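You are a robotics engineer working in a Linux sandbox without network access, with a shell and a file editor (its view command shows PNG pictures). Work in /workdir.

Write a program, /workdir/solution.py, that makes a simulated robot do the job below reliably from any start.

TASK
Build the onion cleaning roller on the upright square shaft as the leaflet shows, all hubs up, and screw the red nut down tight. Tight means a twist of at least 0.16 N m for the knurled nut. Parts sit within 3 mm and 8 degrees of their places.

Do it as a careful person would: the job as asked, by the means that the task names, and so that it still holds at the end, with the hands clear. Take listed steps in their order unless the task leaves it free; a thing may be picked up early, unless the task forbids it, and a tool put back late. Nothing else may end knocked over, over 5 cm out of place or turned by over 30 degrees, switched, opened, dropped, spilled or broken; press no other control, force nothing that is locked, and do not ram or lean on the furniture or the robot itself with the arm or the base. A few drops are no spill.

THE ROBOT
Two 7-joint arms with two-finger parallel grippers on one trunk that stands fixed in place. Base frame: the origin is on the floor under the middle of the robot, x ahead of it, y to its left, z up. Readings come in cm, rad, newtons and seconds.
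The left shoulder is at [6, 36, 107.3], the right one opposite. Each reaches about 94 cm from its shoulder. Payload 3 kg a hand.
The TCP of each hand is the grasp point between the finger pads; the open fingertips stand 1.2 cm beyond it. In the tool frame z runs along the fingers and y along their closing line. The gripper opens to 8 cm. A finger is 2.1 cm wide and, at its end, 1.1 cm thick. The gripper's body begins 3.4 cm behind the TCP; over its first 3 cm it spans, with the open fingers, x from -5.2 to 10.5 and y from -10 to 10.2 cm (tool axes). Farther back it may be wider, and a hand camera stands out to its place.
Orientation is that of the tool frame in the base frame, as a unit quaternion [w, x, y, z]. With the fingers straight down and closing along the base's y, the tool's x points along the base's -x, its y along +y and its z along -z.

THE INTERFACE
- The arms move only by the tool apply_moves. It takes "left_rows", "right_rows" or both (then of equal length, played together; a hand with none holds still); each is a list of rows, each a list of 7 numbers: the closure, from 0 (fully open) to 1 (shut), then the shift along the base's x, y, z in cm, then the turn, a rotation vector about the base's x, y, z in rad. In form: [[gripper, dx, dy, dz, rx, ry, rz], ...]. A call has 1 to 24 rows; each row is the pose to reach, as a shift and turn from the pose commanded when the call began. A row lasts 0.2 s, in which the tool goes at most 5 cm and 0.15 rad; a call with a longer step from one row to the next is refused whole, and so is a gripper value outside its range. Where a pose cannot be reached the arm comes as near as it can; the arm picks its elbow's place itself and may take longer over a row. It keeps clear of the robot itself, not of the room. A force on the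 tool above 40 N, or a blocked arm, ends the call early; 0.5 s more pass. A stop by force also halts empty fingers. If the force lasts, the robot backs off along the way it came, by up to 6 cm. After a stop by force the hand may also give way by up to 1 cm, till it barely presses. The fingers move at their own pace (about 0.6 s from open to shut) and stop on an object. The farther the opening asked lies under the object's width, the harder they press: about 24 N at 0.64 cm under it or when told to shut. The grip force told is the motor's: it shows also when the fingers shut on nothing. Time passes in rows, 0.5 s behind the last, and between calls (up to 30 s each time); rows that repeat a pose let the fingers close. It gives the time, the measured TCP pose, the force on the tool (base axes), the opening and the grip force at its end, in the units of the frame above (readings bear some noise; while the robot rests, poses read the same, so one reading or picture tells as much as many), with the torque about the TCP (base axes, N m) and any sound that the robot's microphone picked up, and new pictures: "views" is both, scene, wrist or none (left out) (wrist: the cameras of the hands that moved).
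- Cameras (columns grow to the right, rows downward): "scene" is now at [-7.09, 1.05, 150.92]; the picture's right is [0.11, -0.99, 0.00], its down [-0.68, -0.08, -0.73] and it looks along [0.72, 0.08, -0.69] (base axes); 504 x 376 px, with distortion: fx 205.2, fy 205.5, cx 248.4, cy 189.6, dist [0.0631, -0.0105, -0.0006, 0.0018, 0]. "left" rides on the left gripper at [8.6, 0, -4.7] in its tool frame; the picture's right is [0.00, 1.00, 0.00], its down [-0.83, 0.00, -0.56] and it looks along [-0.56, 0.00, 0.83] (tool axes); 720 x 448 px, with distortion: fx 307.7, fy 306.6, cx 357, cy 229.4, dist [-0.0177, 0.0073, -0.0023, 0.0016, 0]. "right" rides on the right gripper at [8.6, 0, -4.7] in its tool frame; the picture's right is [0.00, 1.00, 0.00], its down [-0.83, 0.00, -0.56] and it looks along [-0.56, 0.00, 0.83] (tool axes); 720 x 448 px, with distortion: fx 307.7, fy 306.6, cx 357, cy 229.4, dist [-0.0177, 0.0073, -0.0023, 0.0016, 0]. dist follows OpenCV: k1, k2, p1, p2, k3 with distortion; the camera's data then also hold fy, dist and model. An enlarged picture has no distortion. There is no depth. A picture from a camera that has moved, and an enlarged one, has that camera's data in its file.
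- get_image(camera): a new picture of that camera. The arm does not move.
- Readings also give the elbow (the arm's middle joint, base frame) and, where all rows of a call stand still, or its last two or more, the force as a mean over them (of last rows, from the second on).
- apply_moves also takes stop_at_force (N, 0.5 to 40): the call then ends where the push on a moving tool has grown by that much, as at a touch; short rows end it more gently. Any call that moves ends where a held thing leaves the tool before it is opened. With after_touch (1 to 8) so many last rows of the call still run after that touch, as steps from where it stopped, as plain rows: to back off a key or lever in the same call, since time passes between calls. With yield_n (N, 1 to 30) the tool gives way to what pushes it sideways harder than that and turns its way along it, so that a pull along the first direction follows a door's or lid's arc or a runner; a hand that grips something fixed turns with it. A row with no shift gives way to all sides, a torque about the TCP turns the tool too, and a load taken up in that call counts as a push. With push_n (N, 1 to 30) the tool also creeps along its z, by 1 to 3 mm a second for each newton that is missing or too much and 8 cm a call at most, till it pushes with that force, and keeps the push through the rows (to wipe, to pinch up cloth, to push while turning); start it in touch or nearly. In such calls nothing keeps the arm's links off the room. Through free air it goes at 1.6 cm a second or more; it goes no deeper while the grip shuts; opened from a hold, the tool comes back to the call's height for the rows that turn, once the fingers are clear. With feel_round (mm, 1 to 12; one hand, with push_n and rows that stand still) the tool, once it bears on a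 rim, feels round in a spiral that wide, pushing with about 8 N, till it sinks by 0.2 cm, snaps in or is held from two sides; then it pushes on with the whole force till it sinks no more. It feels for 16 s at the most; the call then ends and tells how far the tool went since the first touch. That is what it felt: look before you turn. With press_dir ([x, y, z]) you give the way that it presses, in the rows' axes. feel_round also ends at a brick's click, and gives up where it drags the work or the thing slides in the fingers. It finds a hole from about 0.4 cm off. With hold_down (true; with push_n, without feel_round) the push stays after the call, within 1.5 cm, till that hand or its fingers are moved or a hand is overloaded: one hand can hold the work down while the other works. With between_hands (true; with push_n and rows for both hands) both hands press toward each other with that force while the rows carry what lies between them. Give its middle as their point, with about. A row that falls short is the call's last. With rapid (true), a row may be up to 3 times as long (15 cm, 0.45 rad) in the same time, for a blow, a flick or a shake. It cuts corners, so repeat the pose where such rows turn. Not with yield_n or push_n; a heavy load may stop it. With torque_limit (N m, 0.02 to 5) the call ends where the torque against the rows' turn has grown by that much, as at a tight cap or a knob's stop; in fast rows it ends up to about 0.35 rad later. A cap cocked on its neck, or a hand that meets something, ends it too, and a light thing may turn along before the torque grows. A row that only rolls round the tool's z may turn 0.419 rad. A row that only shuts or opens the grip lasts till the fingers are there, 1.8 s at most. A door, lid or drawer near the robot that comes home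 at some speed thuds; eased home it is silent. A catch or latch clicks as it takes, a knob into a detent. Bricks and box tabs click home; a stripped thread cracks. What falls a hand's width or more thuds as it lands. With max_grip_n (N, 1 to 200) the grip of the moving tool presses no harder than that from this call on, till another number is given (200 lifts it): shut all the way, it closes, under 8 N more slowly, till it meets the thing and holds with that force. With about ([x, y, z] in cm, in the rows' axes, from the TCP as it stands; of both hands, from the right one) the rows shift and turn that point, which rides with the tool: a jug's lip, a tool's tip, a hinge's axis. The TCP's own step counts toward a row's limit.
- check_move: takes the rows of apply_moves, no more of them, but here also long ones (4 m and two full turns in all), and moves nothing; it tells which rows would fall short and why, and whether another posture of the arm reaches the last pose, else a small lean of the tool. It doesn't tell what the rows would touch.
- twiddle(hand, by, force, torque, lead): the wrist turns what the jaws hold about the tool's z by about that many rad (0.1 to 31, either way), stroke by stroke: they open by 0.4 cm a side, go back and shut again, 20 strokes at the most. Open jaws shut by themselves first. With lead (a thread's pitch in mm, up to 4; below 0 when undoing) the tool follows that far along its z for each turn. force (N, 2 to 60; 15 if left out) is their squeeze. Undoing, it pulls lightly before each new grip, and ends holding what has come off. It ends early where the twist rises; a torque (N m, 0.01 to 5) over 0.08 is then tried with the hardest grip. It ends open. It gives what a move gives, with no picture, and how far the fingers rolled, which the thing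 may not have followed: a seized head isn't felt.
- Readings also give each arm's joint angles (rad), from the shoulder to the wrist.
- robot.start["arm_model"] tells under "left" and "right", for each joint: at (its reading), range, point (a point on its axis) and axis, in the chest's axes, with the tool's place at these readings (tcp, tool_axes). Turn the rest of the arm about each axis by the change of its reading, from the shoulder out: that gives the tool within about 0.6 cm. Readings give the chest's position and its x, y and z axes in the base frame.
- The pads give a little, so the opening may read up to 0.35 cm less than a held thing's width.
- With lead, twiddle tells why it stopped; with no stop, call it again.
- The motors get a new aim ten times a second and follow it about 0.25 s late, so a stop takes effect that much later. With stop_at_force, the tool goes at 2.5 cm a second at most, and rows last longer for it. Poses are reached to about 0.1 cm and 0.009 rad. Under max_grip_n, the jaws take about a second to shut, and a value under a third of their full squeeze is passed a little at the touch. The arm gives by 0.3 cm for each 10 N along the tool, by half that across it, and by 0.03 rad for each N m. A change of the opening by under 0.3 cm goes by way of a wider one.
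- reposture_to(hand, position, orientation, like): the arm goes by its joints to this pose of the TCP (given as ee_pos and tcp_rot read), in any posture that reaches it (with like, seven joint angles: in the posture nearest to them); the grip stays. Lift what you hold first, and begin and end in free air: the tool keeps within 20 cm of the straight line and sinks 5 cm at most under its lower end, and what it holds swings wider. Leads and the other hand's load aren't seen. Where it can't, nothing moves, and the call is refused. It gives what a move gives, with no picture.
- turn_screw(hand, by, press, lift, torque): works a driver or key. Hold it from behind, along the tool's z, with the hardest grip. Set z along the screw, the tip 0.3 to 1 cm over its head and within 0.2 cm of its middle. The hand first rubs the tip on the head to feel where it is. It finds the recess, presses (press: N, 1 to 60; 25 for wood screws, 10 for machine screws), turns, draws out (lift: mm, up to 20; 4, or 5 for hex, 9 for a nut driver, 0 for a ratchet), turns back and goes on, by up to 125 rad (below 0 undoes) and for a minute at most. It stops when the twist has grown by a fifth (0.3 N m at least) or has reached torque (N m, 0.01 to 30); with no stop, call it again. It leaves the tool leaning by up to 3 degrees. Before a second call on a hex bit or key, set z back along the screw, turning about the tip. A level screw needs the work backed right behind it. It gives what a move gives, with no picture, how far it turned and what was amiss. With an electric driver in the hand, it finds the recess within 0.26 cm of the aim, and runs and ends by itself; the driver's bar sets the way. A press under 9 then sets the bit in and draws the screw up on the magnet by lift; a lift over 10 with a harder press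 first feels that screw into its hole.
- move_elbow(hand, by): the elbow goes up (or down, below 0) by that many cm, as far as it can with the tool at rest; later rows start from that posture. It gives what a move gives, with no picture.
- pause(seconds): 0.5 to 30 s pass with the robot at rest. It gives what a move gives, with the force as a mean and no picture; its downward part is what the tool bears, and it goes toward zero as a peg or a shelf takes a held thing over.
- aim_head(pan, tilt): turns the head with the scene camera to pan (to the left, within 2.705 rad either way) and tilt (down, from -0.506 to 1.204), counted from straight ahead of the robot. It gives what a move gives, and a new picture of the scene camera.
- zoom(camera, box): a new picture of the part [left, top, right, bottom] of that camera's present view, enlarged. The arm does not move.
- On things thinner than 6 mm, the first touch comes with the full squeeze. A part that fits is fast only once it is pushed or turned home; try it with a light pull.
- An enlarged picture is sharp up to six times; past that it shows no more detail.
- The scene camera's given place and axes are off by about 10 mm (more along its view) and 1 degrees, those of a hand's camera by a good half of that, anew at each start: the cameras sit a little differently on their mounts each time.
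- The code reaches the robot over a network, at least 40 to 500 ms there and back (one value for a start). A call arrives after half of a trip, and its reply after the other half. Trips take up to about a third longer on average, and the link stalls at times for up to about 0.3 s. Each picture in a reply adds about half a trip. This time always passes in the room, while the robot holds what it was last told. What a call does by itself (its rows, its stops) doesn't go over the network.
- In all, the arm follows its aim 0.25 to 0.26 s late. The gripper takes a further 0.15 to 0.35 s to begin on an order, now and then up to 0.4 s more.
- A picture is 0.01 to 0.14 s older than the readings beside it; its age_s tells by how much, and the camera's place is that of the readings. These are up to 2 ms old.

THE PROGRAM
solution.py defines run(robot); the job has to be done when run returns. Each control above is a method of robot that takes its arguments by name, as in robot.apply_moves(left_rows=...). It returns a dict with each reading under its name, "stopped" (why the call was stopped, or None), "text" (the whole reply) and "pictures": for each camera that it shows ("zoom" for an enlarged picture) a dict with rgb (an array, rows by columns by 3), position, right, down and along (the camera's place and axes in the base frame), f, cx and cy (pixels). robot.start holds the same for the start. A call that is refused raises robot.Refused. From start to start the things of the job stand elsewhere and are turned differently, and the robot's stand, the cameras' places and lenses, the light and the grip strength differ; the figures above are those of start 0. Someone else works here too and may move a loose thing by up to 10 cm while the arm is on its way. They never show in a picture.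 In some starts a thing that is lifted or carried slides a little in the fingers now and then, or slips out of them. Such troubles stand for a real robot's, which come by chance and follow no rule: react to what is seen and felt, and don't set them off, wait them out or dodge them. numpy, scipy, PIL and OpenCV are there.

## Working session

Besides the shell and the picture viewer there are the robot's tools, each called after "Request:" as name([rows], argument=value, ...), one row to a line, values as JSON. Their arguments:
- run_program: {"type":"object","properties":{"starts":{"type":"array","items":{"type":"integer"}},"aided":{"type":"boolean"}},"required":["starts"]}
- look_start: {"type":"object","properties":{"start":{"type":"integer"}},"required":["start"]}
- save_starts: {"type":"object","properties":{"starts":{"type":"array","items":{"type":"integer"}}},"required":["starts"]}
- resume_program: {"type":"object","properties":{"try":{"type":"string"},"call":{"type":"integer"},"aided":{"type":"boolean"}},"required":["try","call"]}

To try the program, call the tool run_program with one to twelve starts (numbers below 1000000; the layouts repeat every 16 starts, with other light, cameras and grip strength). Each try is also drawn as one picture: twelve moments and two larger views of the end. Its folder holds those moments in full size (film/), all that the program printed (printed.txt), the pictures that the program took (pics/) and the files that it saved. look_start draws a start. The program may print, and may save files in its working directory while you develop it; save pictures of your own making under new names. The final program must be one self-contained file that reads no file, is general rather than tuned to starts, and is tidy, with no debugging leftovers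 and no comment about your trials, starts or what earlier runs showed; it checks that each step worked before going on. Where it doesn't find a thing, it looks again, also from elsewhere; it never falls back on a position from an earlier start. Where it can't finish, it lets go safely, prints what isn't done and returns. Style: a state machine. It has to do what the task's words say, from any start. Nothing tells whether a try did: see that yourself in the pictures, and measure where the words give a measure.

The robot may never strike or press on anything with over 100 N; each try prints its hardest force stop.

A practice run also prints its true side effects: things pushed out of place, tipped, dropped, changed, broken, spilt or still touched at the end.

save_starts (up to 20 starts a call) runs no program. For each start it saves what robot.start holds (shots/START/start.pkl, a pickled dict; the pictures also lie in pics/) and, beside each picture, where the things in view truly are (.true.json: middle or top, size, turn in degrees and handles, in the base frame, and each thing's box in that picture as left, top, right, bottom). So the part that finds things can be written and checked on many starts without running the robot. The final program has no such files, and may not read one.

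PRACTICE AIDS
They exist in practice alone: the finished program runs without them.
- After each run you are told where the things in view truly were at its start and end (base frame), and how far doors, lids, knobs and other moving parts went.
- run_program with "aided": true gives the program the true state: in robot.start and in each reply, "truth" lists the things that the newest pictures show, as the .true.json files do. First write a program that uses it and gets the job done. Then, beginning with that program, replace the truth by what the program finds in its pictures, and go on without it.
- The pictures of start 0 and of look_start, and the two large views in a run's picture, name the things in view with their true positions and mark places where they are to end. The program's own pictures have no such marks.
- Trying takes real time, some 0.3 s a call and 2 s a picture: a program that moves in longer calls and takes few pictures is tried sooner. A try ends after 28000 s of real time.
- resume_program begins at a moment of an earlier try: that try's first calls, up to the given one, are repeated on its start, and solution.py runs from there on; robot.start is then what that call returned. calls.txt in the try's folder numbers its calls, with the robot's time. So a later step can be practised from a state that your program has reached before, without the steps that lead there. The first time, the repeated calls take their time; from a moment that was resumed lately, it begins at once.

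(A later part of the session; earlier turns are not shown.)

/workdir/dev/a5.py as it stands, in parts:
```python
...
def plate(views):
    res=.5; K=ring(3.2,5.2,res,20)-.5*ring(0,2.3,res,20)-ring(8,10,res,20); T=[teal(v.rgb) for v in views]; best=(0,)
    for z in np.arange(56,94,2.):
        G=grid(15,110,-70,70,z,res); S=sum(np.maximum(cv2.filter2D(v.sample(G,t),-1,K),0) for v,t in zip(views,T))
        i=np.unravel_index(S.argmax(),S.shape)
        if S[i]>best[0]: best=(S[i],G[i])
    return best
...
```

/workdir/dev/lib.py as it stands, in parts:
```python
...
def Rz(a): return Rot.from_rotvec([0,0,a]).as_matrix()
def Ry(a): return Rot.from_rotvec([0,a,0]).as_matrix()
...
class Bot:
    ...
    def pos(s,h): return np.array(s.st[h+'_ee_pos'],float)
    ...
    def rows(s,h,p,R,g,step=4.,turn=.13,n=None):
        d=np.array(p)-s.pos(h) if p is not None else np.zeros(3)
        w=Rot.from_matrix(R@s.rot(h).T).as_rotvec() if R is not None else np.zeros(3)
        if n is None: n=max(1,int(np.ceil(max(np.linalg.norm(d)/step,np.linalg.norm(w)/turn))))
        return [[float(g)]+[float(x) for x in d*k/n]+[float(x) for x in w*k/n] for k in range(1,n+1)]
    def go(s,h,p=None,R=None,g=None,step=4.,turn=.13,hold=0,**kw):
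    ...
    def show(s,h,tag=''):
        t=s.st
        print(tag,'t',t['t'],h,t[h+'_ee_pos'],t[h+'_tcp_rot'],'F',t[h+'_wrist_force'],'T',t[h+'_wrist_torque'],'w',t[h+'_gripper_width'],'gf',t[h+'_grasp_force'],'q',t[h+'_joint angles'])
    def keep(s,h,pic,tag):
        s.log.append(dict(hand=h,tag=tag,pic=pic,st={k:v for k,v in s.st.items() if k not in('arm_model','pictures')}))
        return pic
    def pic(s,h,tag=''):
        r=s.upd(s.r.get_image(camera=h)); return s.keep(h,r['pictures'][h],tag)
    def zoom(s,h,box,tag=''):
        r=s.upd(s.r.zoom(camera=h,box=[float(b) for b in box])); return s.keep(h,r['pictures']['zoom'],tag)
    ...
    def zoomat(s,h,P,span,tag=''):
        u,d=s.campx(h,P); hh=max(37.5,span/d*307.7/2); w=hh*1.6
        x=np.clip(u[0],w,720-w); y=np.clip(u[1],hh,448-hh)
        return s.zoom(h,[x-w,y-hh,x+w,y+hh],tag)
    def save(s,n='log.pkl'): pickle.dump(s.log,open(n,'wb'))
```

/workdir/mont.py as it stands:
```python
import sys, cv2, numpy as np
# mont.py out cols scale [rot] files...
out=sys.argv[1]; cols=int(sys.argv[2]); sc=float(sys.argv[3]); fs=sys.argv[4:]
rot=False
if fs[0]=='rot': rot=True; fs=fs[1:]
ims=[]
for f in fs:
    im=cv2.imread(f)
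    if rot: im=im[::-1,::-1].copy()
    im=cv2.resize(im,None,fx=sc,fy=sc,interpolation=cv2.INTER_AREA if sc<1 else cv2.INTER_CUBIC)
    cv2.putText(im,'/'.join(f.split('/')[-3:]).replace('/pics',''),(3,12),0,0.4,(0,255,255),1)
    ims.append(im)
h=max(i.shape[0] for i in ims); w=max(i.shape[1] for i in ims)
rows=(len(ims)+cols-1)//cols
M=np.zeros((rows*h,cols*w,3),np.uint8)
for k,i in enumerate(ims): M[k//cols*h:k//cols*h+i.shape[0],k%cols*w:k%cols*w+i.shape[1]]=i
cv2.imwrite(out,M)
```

View /workdir/v/a.png

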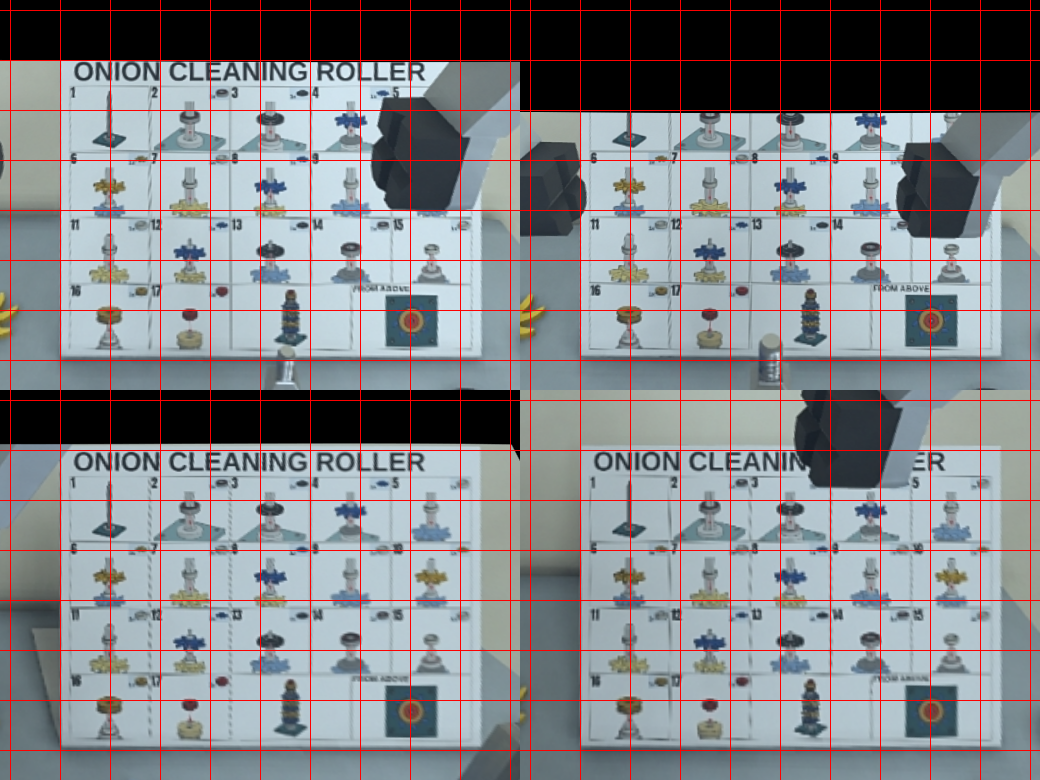

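```bash
cd /workdir; mkdir -p src; cat > src/10_base.py <<'EOF'
"""Builds the onion cleaning roller on its shaft and screws the knurled nut down.

The hand cameras are calibrated on the four screws of the shaft's base plate. Each part is
then found, gripped from above, measured in the fingers, threaded on the shaft and let go to
slide home. Lengths are in cm, angles in rad, all in the robot's base frame.
"""
from dataclasses import dataclass

import cv2
import numpy as np
from scipy.optimize import least_squares
from scipy.spatial.transform import Rotation


# ----------------------------------------------------------------------------- the kit

@dataclass(frozen=True)
class Kind:
    """A kind of part; heights count from its underside."""
    name: str
    colour: str
    radius: float
    height: float
    grip_radius: float
    shoulder: float     # the fingertips stay above this height
    bore: float         # radius of a round hole, or half the side of a square one
    square: bool = False


BEARING = Kind("ball bearing", "red", 2.1, 1.2, 2.1, 0.0, 1.02)
FLANGE = Kind("end flange", "dark", 2.9, 1.3, 1.5, 0.3, 0.73, True)
BLUE = Kind("blue star", "blue", 4.1, 1.8, 1.6, 0.8, 0.73, True)
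YELLOW = Kind("yellow star", "yellow", 4.1, 1.8, 1.6, 0.8, 0.73, True)
SPACER = Kind("white spacer", "white", 1.5, 1.1, 1.5, 0.0, 1.02)
PULLEY = Kind("drive pulley", "yellow", 2.6, 1.6, 2.6, 0.0, 0.73, True)
NUT = Kind("knurled nut", "red", 1.6, 1.6, 1.6, 0.3, 0.42)
KINDS = (BEARING, FLANGE, BLUE, YELLOW, SPACER, PULLEY, NUT)
STEPS = (BEARING, FLANGE, BLUE, SPACER, YELLOW, SPACER, BLUE, SPACER, YELLOW, SPACER, BLUE,
         FLANGE, BEARING, SPACER, PULLEY, NUT)

# The base plate and its shaft; heights count from the table.
PLATE_HALF, PLATE_TOP = 5.4, 0.9
SCREW_HALF, SCREW_TOP = 4.21, 1.15
SEAT, SQUARE_TOP, STUD_TOP = 2.4, 22.8, 24.8
THREAD_PITCH_MM = 1.25
CORNERS = np.array([[1, 1, 0], [-1, 1, 0], [-1, -1, 0], [1, -1, 0]], float)

# The leaflet's board, and its drawings as (across, up the board, +1 yellow or -1 blue).
BOARD_WIDTH, BOARD_LENGTH, BOARD_LEAN = 42.0, 30.4, np.radians(30)
DRAWINGS = ((-16.2, 4.5, 1), (14.0, 4.0, 1), (12.1, 4.0, -1), (15.9, 4.0, -1), (-16.3, 8.5, 1),
            (-8.1, 10.7, -1), (-8.1, 8.4, 1), (-0.2, 8.4, -1), (-16.2, 17.4, 1), (-16.2, 14.9, -1),
            (-8.2, 15.3, 1), (-0.1, 17.4, -1), (-0.1, 15.0, 1), (7.9, 15.3, -1), (15.9, 17.4, 1),
            (15.9, 14.9, -1), (7.9, 24.0, -1), (15.9, 21.7, -1))

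# The gripper, in its tool frame.
FINGERTIP, FINGER_HALF, PALM, OPENING = 1.2, 1.05, 3.4, 8.0
DOWN = np.diag([-1.0, 1.0, -1.0])
UP = np.array([0.0, 0.0, 1.0])
HANDS = ("left", "right")


# ----------------------------------------------------------------------------- geometry

def turn(vector):
    """Rotation matrices of rotation vectors."""
    vector = np.asarray(vector, float)
    flat = Rotation.from_rotvec(vector.reshape(-1, 3)).as_matrix()
    return flat.reshape(vector.shape[:-1] + (3, 3))


def turn_z(angle):
    return turn(np.multiply.outer(angle, UP))


def rotation_vector(matrix):
    flat = Rotation.from_matrix(matrix.reshape(-1, 3, 3)).as_rotvec()
    return flat.reshape(matrix.shape[:-2] + (3,))


def wrap(angle, period=2 * np.pi):
    return (angle + period / 2) % period - period / 2


def tool_axes(pose):
    """Tool axes of poses (x, y, z, yaw, roll, lean); a positive lean raises the camera."""
    angles = np.asarray(pose, float)[..., 3:]
    flat = Rotation.from_euler("ZXY", angles.reshape(-1, 3)).as_matrix() @ DOWN
    return flat.reshape(angles.shape[:-1] + (3, 3))


def pose_of(position, axes):
    return np.r_[position, Rotation.from_matrix(axes @ DOWN).as_euler("ZXY")]


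def raised(pose, by):
    return pose + np.r_[0, 0, by, 0, 0, 0]


def level_grid(centre, half, step):
    """Points of a level square, rows along x and columns along y."""
    ticks = np.arange(-round(half / step), round(half / step) + 1) * step
    x, y = np.meshgrid(ticks, ticks, indexing="ij")
    return np.asarray(centre, float) + np.stack([x, y, 0 * x], -1)


def ramp(value, low, high):
    return np.clip((value - low) / (high - low), 0, 1).astype(np.float32)


def ring_mean(image, inner, outer, step):
    """The mean of a map over a ring round each of its points."""
    reach = int(outer / step) + 1
    radius = np.hypot(*np.mgrid[-reach:reach + 1, -reach:reach + 1]) * step
    kernel = ramp(radius, inner - step / 2, inner + step / 2) * ramp(radius, outer + step / 2,
                                                                     outer - step / 2)
    return cv2.filter2D(image, -1, kernel / kernel.sum(), borderType=cv2.BORDER_CONSTANT)


def peak(score):
    return np.unravel_index(np.argmax(score), score.shape)


# ----------------------------------------------------------------------------- pictures

class View:
    """A picture with its camera; mount is the camera's shift and turn from its given place."""

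    def __init__(self, picture, mount=np.zeros(6)):
        self.picture = picture
        self.log = np.log(np.asarray(picture["rgb"], np.float32) + 10)
        axes = np.array([picture["right"], picture["down"], picture["along"]], float).T
        self.given_axes = Rotation.from_matrix(axes).as_matrix()
        self.given_place = np.array(picture["position"], float)
        self.focal = np.array([picture["f"], picture.get("fy", picture["f"])], float)
        self.middle = np.array([picture["cx"], picture["cy"]], float)
        self.size = np.array(self.log.shape[1::-1])
        self.remount(mount)

    def remount(self, mount):
        self.place = self.given_place + self.given_axes @ mount[:3]
        self.axes = self.given_axes @ turn(mount[3:])

    def project(self, points):
        local = (points - self.place) @ self.axes
        flat = np.clip(local[..., :2] / np.maximum(local[..., 2:], 1e-3), -1.7, 1.7)
        if self.picture.get("dist") is not None:
            k1, k2, p1, p2, k3 = self.picture["dist"]
            x, y = flat[..., 0], flat[..., 1]
            r = x * x + y * y
            gain = 1 + r * (k1 + r * (k2 + r * k3))
            flat = np.stack([x * gain + 2 * p1 * x * y + p2 * (r + 2 * x * x),
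                             y * gain + p1 * (r + 2 * y * y) + 2 * p2 * x * y], -1)
        return flat * self.focal + self.middle

    def shows(self, points):
        pixel = self.project(points)
        return np.all((pixel >= 1) & (pixel <= self.size - 2), -1)

    def sample(self, points, image=None):
        """The picture's log colours, or a map of the same size, at a 2-D array of points."""
        pixel = self.project(points).astype(np.float32)
        return cv2.remap(self.log if image is None else image, pixel, None, cv2.INTER_LINEAR)

    def tint(self, window):
        """Log colours against the median of their surroundings."""
        rgb = np.ascontiguousarray(self.picture["rgb"], np.uint8)
        return self.log - np.log(cv2.medianBlur(rgb, window | 1).astype(np.float32) + 10)


def tealness(tint):
    red, green, blue = np.moveaxis(tint, -1, 0)
    return ramp(green - red, 0.12, 0.24) * ramp(np.abs(blue - green - 0.05), 0.3, 0.18)


def yellowness(tint):
    return (tint[..., 0] + tint[..., 1]) / 2 - tint[..., 2]


def find_plate(views):
    """The rough middle of the teal base plate's top, or None."""
    step, best, found = 0.5, 0.6, None
    maps = [tealness(view.tint(view.size[0] // 5)) for view in views]
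    for height in np.arange(56.0, 96.0, 2.0):
        grid = level_grid([55, 0, height], 75, step)
        score = 0
        for view, teal in zip(views, maps):
            flat = view.sample(grid, teal)
            score = score + np.maximum(ring_mean(flat, 3.2, 5.2, step) - ring_mean(flat, 8, 10, step)
                                       - ring_mean(flat, 0, 2.3, step) / 2 - 0.3, 0)
        if score.max() > best:
            best, found = score.max(), grid[peak(score)]
    return found


def find_screws(view, middle):
    """Pixels of the base plate's screws, each with its direction from the plate's middle."""
    step = 0.035
    grid = level_grid(middle, 9.5, step)
    flat, shown = view.sample(grid), view.shows(grid)
    rim = shown & (np.abs(grid - middle).max(-1) > 7)
    if rim.sum() < 2000:
        return []
    teal = (tealness(cv2.GaussianBlur(flat, (0, 0), 2) - np.median(flat[rim], 0)) > 0.5) & shown
    teal = cv2.morphologyEx(teal.astype(np.uint8), cv2.MORPH_OPEN, np.ones((11, 11), np.uint8))
    count, labels, stats, _ = cv2.connectedComponentsWithStats(teal)
    large = [k for k in range(1, count) if stats[k, cv2.CC_STAT_AREA] * step ** 2 > 12]
    if not large:
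        return []
    box = cv2.minAreaRect(np.argwhere(np.isin(labels, large)).astype(np.float32))
    if max(abs(side * step / (2 * PLATE_HALF) - 1) for side in box[1]) > 0.2:
        return []
    grey = flat.mean(-1)
    socket = ring_mean(grey, 0.3, 0.46, step) - ring_mean(grey, 0, 0.22, step)
    screws = []
    for corner in cv2.boxPoints(box):
        arm = corner - box[0]
        row, column = np.round(box[0] + arm * SCREW_HALF / PLATE_HALF).astype(int) - 14
        window = socket[max(row, 0):row + 29, max(column, 0):column + 29]
        if window.shape != (29, 29) or window.max() < 0.15:
            continue
        weight = np.maximum(window - 0.7 * window.max(), 0)
        spot = np.einsum("ij,ijk->k", weight, grid[row:row + 29, column:column + 29]) / weight.sum()
        around = teal[max(row - 8, 0):row + 37, max(column - 8, 0):column + 37].mean()
        if around > 0.25 and max(abs(i - 14) for i in peak(window)) < 12:
            screws.append((np.arctan2(arm[1], arm[0]), view.project(spot)))
    return screws


def calibrate(sightings, middle):
    """Fits a camera's mount to its (view, screws) of the plate.

    Returns the mount, the middle of the screws, the plate's yaw and the misfit in pixels.
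    """
    yaw = wrap(sightings[0][1][0][0] - np.pi / 4, np.pi / 2)

    def misfit(guess):
        errors = []
        for view, screws in sightings:
            view.remount(guess[:6])
            index = [round((angle - yaw - np.pi / 4) / (np.pi / 2)) % 4 for angle, _ in screws]
            points = guess[6:9] + (CORNERS[index] * guess[10]) @ turn_z(guess[9]).T
            errors.extend((view.project(points) - [pixel for _, pixel in screws]).ravel())
        return np.r_[errors, guess[:3] * 0.3, guess[3:6] * 20, (guess[10] - SCREW_HALF) * 100]

    first = least_squares(misfit, np.r_[np.zeros(6), middle, yaw, SCREW_HALF])
    fit = least_squares(misfit, first.x, loss="cauchy", f_scale=0.8)
    return fit.x[:6], fit.x[6:9], fit.x[9], np.median(np.abs(fit.fun[:-7]))


def board_points(board, across, up):
    """Points on the leaflet's board; board is the middle of its foot and the yaw it leans to."""
    back = np.array([np.cos(board[3]), np.sin(board[3]), 0])
    slope = back * np.sin(BOARD_LEAN) + UP * np.cos(BOARD_LEAN)
    return board[:3] + np.multiply.outer(across, np.cross(back, UP)) + np.multiply.outer(up, slope)


def find_board(views, foot):
    """Where the leaflet stands, by the blue and yellow of its drawings, or None."""
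    maps = [np.clip(cv2.GaussianBlur(yellowness(view.tint(41)), (0, 0), 1.5), -0.2, 0.2) / 0.2
            for view in views]
    step, best, found = 0.5, 0.0, None
    grid = level_grid(foot, 70, step)
    layers = {}
    for _, up, _ in DRAWINGS:
        points = grid + UP * up * np.cos(BOARD_LEAN)
        layers[up] = (sum(view.sample(points, tint) for view, tint in zip(views, maps))
                      / np.maximum(sum(view.shows(points) for view in views), 2)).astype(np.float32)
    for yaw in np.radians(np.arange(0, 360, 1.5)):
        score = 0
        for across, up, sign in DRAWINGS:
            shift = board_points(np.r_[0, 0, 0, yaw], across, up) / step
            warp = np.array([[1, 0, -shift[1]], [0, 1, -shift[0]]])
            score = score + sign * cv2.warpAffine(layers[up], warp, grid.shape[:2])
        if score.max() > best:
            best, found = score.max(), np.r_[grid[peak(score)], yaw]
    return found if best > 0.2 * len(DRAWINGS) else None
EOF
cat > dev/common.py <<'EOF'
import sys, glob, pickle, json, time, types, os
import numpy as np, cv2
np.set_printoptions(precision=2, suppress=True, linewidth=170)
src=''.join(open(f).read()+'\n\n' for f in sorted(glob.glob('/workdir/src/*.py')))
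S=types.ModuleType('S'); sys.modules['S']=S; exec(compile(src,'S','exec'),S.__dict__)
globals().update({k:v for k,v in S.__dict__.items() if not k.startswith('__')})
def start(s): return pickle.load(open('/workdir/shots/%d/start.pkl'%s,'rb'))
def truth(s):
    seen={}
    for c in ['scene','left','right']:
        for t in json.load(open('/workdir/shots/%d/pics/000_%s.true.json'%(s,c)))['things']: seen[tuple(t['centre'])]=t
    return list(seen.values())
KN={k.name:k for k in KINDS}
def rgb(log): return np.clip(np.exp(log)-10,0,255).astype('u1')
def sheet(ims,cols,out='/workdir/v/a.png'):
    h=max(i.shape[0] for i in ims); w=max(i.shape[1] for i in ims); rows=(len(ims)+cols-1)//cols
    M=np.zeros((rows*h,cols*w,3),np.uint8)
    for k,i in enumerate(ims): M[k//cols*h:k//cols*h+i.shape[0],k%cols*w:k%cols*w+i.shape[1]]=i
    cv2.imwrite(out,M[...,::-1])
EOF
cat > dev/a7.py <<'EOF'
from common import *
ims=[]; out={}
for s in range(16):
    st=start(s); V=[View(p) for p in st['pictures'].values()]
    t=time.time(); P=find_plate(V); t1=time.time(); P[2]=74; B=find_board(V,P); 
    mt=[]
    for h in HANDS:
        R=Rotation.from_quat(np.roll(st[h+'_tcp_rot'],-1)).as_matrix(); v=View(st['pictures'][h]); mt.append(np.r_[R.T@(v.place-st[h+'_ee_pos']),(R.T@v.axes)[0,2]])
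    print(s,P,B,round(t1-t,1),round(time.time()-t1,1),*mt); out[s]=(P,B)
    a,u=np.meshgrid(np.arange(-23,23,.125),np.arange(32,-2,-.125))
    ims.append(rgb(View(st['pictures']['left' if s!=14 else 'right']).sample(board_points(B,a,u))))
sheet(ims,4); pickle.dump(out,open('/workdir/dev/layouts.pkl','wb'))
log=pickle.load(open('/workdir/runs/004_start0/log.pkl','rb'))
sg=[(v,find_screws(v,np.array([67,4.5,75.]))) for v in [View(e['pic']) for e in log if e['tag']=='base']]
print([len(x[1]) for x in sg]); np.set_printoptions(precision=4); print(calibrate([x for x in sg if x[1]],[67,4.5,75]))
EOF
cd dev; python3 a7.py
```

```text
0 [67.5  4.5 74. ] [85.5   1.5  74.    0.03] 2.1 6.5 [ 8.54  0.03 -4.64 -0.56] [ 8.62  0.   -4.63 -0.56]
1 [67.  4. 74.] [86.5   2.5  74.    0.03] 2.2 5.9 [ 8.55 -0.01 -4.66 -0.56] [ 8.6   0.06 -4.66 -0.56]
2 [67.5  5.  74. ] [88.    2.5  74.    0.08] 2.3 5.9 [ 8.56  0.04 -4.64 -0.56] [ 8.62 -0.04 -4.67 -0.56]
3 [67.  5. 74.] [89.    2.5  74.    6.26] 1.9 5.6 [ 8.61 -0.02 -4.64 -0.56] [ 8.56 -0.01 -4.65 -0.56]
4 [68.5  3.5 74. ] [89.    1.   74.    0.08] 2.0 5.7 [ 8.54  0.06 -4.67 -0.56] [ 8.61 -0.04 -4.68 -0.56]
5 [67.5  4.  74. ] [87.5   4.   74.    0.05] 2.4 6.3 [ 8.64 -0.02 -4.64 -0.56] [ 8.58 -0.06 -4.61 -0.56]
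6 [67.  4. 74.] [88.  4. 74.  0.] 2.0 5.7 [ 8.55 -0.05 -4.64 -0.56] [ 8.58  0.06 -4.64 -0.56]
7 [68.   4.5 74. ] [90.5   1.   74.    0.03] 1.8 5.0 [ 8.6   0.03 -4.66 -0.56] [ 8.61  0.   -4.65 -0.56]
8 [67.5  4.  74. ] [87.    3.   74.    6.26] 1.8 5.2 [ 8.61 -0.03 -4.68 -0.56] [ 8.52  0.01 -4.67 -0.56]
9 [68.5  2.5 74. ] [88.5  5.  74.   0. ] 2.0 5.4 [ 8.58 -0.01 -4.67 -0.56] [ 8.56  0.03 -4.68 -0.56]
10 [67.5  4.  74. ] [88.    5.5  74.    6.23] 1.7 4.7 [ 8.54  0.02 -4.63 -0.56] [ 8.62 -0.07 -4.66 -0.56]
11 [67.   3.5 74. ] [89.5   3.   74.    0.05] 2.0 4.6 [ 8.6  -0.05 -4.65 -0.56] [ 8.54  0.03 -4.66 -0.56]
12 [67.5  3.5 74. ] [87.    2.   74.    0.08] 1.7 4.4 [ 8.6   0.01 -4.66 -0.56] [ 8.56 -0.02 -4.69 -0.56]
13 [68.  4. 74.] [86.    0.5  74.    0.08] 1.7 4.2 [ 8.6  -0.02 -4.65 -0.56] [ 8.53  0.   -4.68 -0.56]
14 [ 64.  -17.5  74. ] [ 65.5  -37.    74.     4.63] 1.7 4.2 [ 8.58 -0.04 -4.67 -0.56] [ 8.54  0.   -4.67 -0.56]
15 [67. 14. 74.] [86.   14.   74.    0.05] 1.7 4.2 [ 8.61  0.04 -4.68 -0.56] [ 8.6  -0.05 -4.64 -0.56]
[4, 4, 2, 1, 4, 4]
(array([-0.4773,  0.091 ,  0.2719, -0.0097, -0.0124,  0.0126]), array([67.5227,  4.0061, 75.1917]), np.float64(0.0015486882841018674), np.float64(0.1332892207993268))
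```

View /workdir/v/a.png

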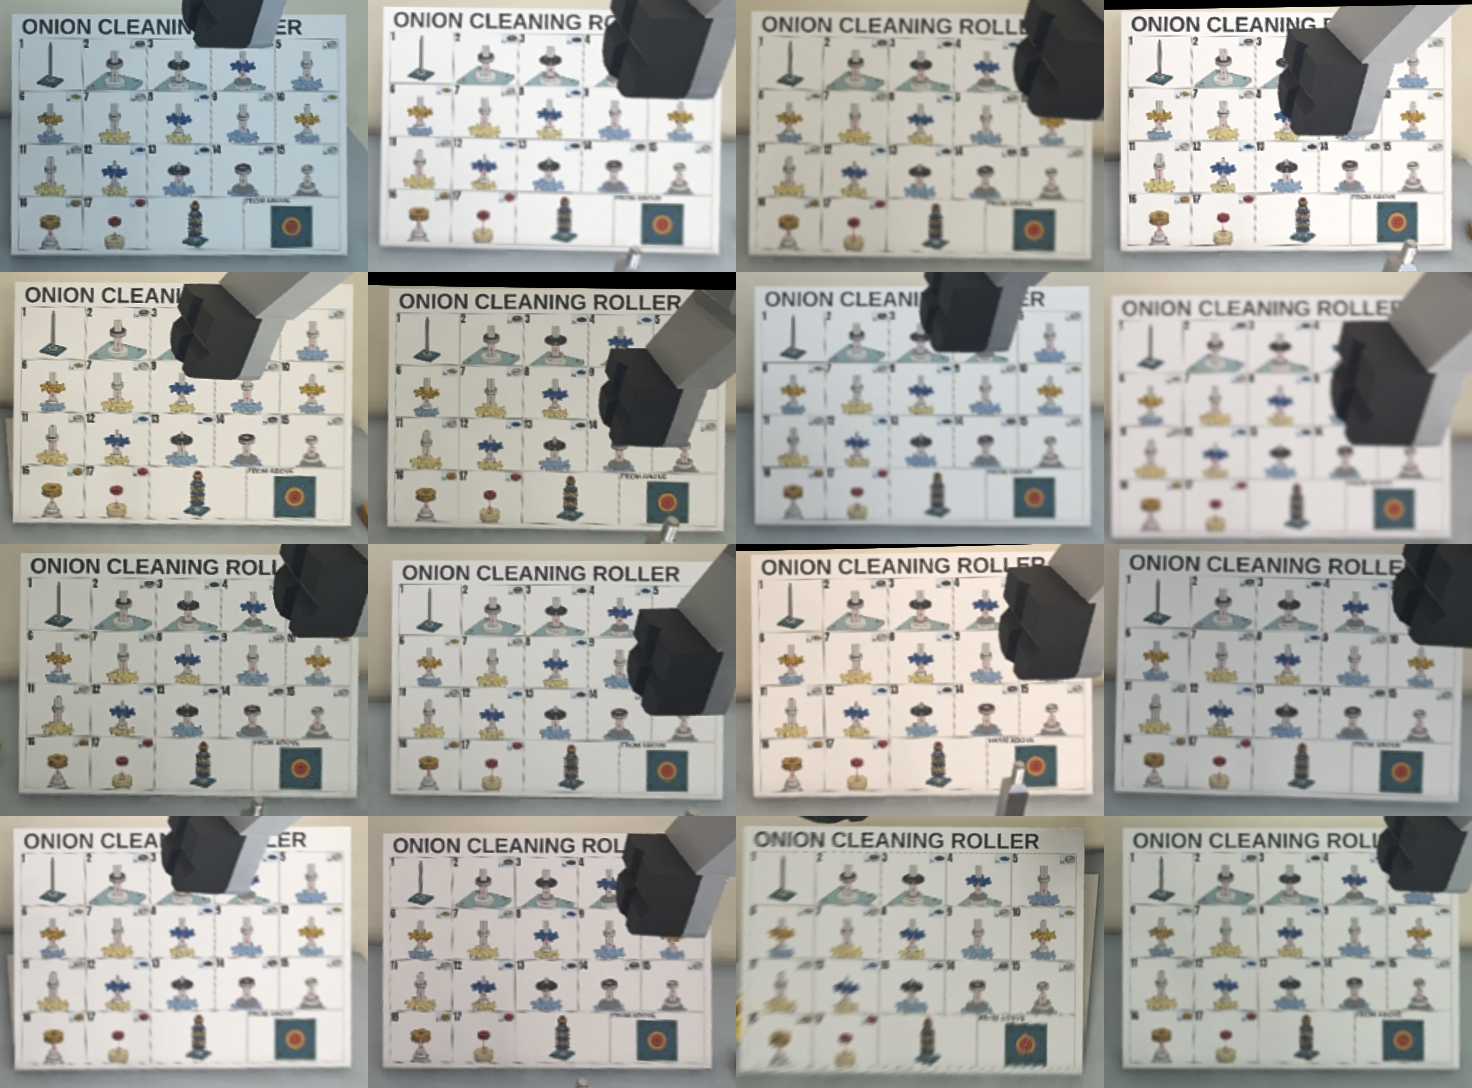

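```bash
cd /workdir; cat > dev/e3.py <<'EOF'
def run(robot):
    b=Bot(robot); S=np.array([67.53,4.01]); h='left'
    robot.aim_head(pan=0.0,tilt=0.5)
    b.go('right',[45,-30,118],DOWN)
    b.go(h,[48,8,125],Rz(-1.4)@DOWN); r=robot.zoom(camera='scene',box=[160,100,280,230]); b.keep(h,r['pictures']['zoom'],'side')
    b.go(h,[60,30,108],Rz(-2.3)@DOWN); b.go(h,[65,32,105],Rz(-3.14)@DOWN)
    a=np.radians(35); R=Rz(-3.14)@Ry(a)@DOWN
    b.go(h,[80,32,92],R); b.show(h)
    for x in [92,93,93.5,94,94.5,95]:
        print(x,robot.check_move(left_rows=b.rows(h,[x,36,76.5],R,0,n=4))['text'][-150:])
    s=.55; low=74.9+(1.05-s)*np.sin(a)
    G=np.array([90,32,low])-R@[-s,0,1.2]; g=1-4.6/8
    b.go(h,G-7*R[:,2],R,g=g,hold=1); b.pic(h,'hover'); b.show(h)
    b.go(h,G-2*R[:,2],R); b.go(h,G,R,step=.5,stop_at_force=8); b.show(h,str(G)); b.zoomat(h,[90,32,75.5],7,'at')
    b.go(h,g=1.); b.show(h,'shut'); b.zoomat(h,[90,32,75.5],7,'shut')
    b.go(h,G-6*R[:,2],R,step=2); b.zoomat(h,b.pos(h)+R[:,2],7,'held')
    b.go(h,[75,32,100],R); b.zoomat(h,b.pos(h)+R[:,2],7,'held'); b.show(h)
    b.save()
EOF
cat dev/lib.py dev/e3.py > solution.py
```

```text
(no output)
```

Request:
run_program(starts=[0], aided=true)

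```text
start 0: the program ran to its end; ended at 24 s after 24 calls; force stops 0; side effects: star yellow1 is still touched; picture: runs/006_start0/film.png
truly, at the start (base frame, cm): ball bearing middle [69.4, -6.5, 74.6], turned -62.0 degrees; end flange middle [78.1, -7.4, 74.6], turned -111.0 degrees; blue star middle [62.5, 18.1, 74.9], turned -75.0 degrees; white spacer middle [62.4, -7.1, 74.5], turned -69.0 degrees; yellow star middle [63.0, 34.5, 74.9], turned -83.0 degrees; white spacer middle [63.8, -14.0, 74.5], turned -104.0 degrees; blue star middle [74.4, 34.0, 74.9], turned -77.0 degrees; white spacer middle [59.9, -19.5, 74.5], turned -85.0 degrees; yellow star middle [90.0, 32.0, 74.9], turned -78.0 degrees; white spacer middle [62.6, -27.0, 74.5], turned -94.0 degrees; blue star middle [77.3, 15.4, 74.9], turned -49.0 degrees; end flange middle [79.9, -16.9, 74.6], turned -96.0 degrees; ball bearing middle [72.1, -17.4, 74.6], turned -86.0 degrees; white spacer middle [66.7, -21.5, 74.5], turned -89.0 degrees; drive pulley middle [86.4, -28.0, 74.8], turned -63.0 degrees; knurled nut middle [76.0, -28.2, 74.8], turned 94.0 degrees
truly, at the end (base frame, cm): ball bearing middle [69.4, -6.5, 74.6], turned -62.0 degrees; end flange middle [78.1, -7.4, 74.6], turned -111.0 degrees; blue star middle [62.5, 18.1, 74.9], turned -75.0 degrees; white spacer middle [62.4, -7.1, 74.5], turned -69.0 degrees; yellow star middle [63.0, 34.5, 74.9], turned -83.0 degrees; white spacer middle [63.8, -14.0, 74.5], turned -104.0 degrees; blue star middle [74.4, 34.0, 74.9], turned -77.0 degrees; white spacer middle [59.9, -19.5, 74.5], turned -85.0 degrees; yellow star middle [75.3, 32.0, 98.7], turned -77.0 degrees; white spacer middle [62.6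, -27.0, 74.5], turned -94.0 degrees; blue star middle [77.3, 15.4, 74.9], turned -49.0 degrees; end flange middle [79.9, -16.9, 74.6], turned -96.0 degrees; ball bearing middle [72.1, -17.4, 74.6], turned -86.0 degrees; white spacer middle [66.7, -21.5, 74.5], turned -89.0 degrees; drive pulley middle [86.4, -28.0, 74.8], turned -63.0 degrees; knurled nut middle [76.0, -28.2, 74.8], turned 94.0 degrees
 t 12.1 left [79.85, 31.87, 91.98] [-0.003, 0.954, 0.001, 0.301] F [0.2, 0.6, -0.3] T [0.0, -0.08, 0.0] w 7.99 gf 0.1 q [0.134, 0.597, -0.087, 1.874, -0.035, 0.063, -3.028]
92 every row is in reach
93 every row is in reach
93.5 every row is in reach
94 every row is in reach
94.5 every row is in reach
95 left hand would fall short: row 4 (row 4: the arm is stretched; short by 0.7 cm and 0.0 rad; no clear posture reaches the last pose from here)
 t 14.8 left [85.89, 32.12, 82.22] [0.001, 0.953, 0.003, 0.302] F [0.0, -0.5, -0.5] T [0.0, -0.01, -0.01] w 4.61 gf 0.1 q [0.087, 0.949, -0.049, 1.52, -0.023, 0.061, -3.042]
[89.762 32.    76.485] t 17.8 left [89.74, 31.99, 76.42] [0.0, 0.953, -0.001, 0.302] F [-1.1, 0.0, 0.8] T [-0.11, -0.05, -0.06] w 4.61 gf 0.1 q [0.094, 1.213, -0.063, 1.176, 0.038, 0.143, -3.087]
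shut t 19.9 left [89.73, 31.97, 76.38] [-0.001, 0.954, 0.002, 0.3] F [-0.2, 0.1, 1.7] T [-0.09, 0.01, -0.04] w 3.05 gf 24.1 q [0.096, 1.213, -0.065, 1.175, 0.038, 0.147, -3.082]
 t 24.1 left [74.97, 32.03, 100.22] [-0.002, 0.954, 0.001, 0.3] F [-0.7, -0.3, -0.2] T [0.0, 0.05, -0.03] w 3.05 gf 24.2 q [0.168, 0.325, -0.117, 2.068, -0.049, 0.145, -3.025]
```

```bash
cd /workdir; D=$(ls -d runs/* | tail -1); python3 mont.py v/a.png 2 1 $(ls $D/pics/*.png | tail -6)
```

```text
(no output)
```

View /workdir/v/a.png

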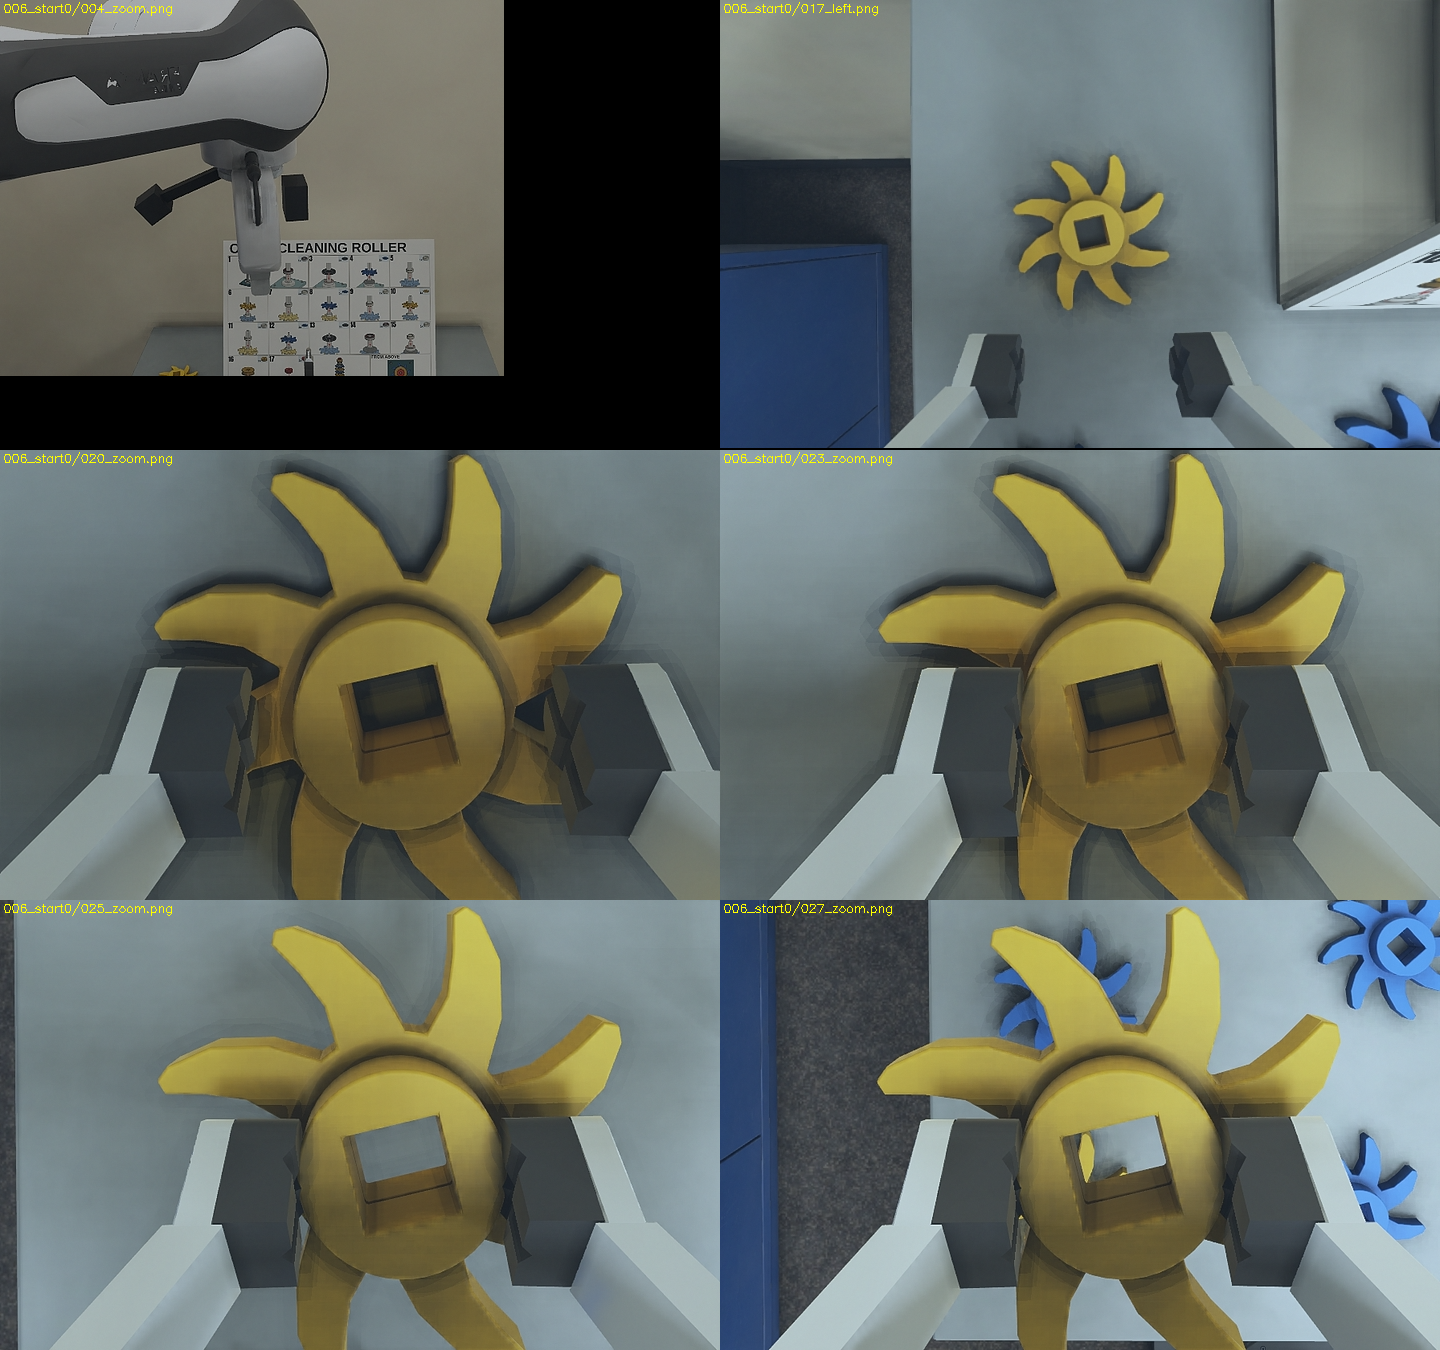

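```bash
cd /workdir/dev; cat > a8.py <<'EOF'
from common import *
M=np.array([-0.4773,0.091,0.2719,-0.0097,-0.0124,0.0126])
log=pickle.load(open('/workdir/runs/006_start0/log.pkl','rb'))
e=log[0]; v=View(e['pic']); R=Rotation.from_quat(np.roll(e['st']['left_tcp_rot'],-1)).as_matrix(); p=np.array(e['st']['left_ee_pos'])
def gr(im,step,x0,y0):
    im=im.copy()
    im[(y0%step)::step,::5]=(255,0,0); im[::5,(x0%step)::step]=(255,0,0); im[y0,::2]=(0,255,0); im[::2,x0]=(0,255,0); return im
a,b=np.meshgrid(np.arange(-12,12,.04),np.arange(-16,4,.04))
im1=gr(rgb(v.sample(p+a[...,None]*R[:,0]+b[...,None]*R[:,2])),50,300,400)
v=View(log[1]['pic'],M); G=level_grid([90,32,74.8],4.5,.0125); im2=gr(rgb(v.sample(G)).transpose(1,0,2)[::-1],40,360,360)
sheet([im1,im2],2)
EOF
python3 a8.py
```

```text
(no output)
```

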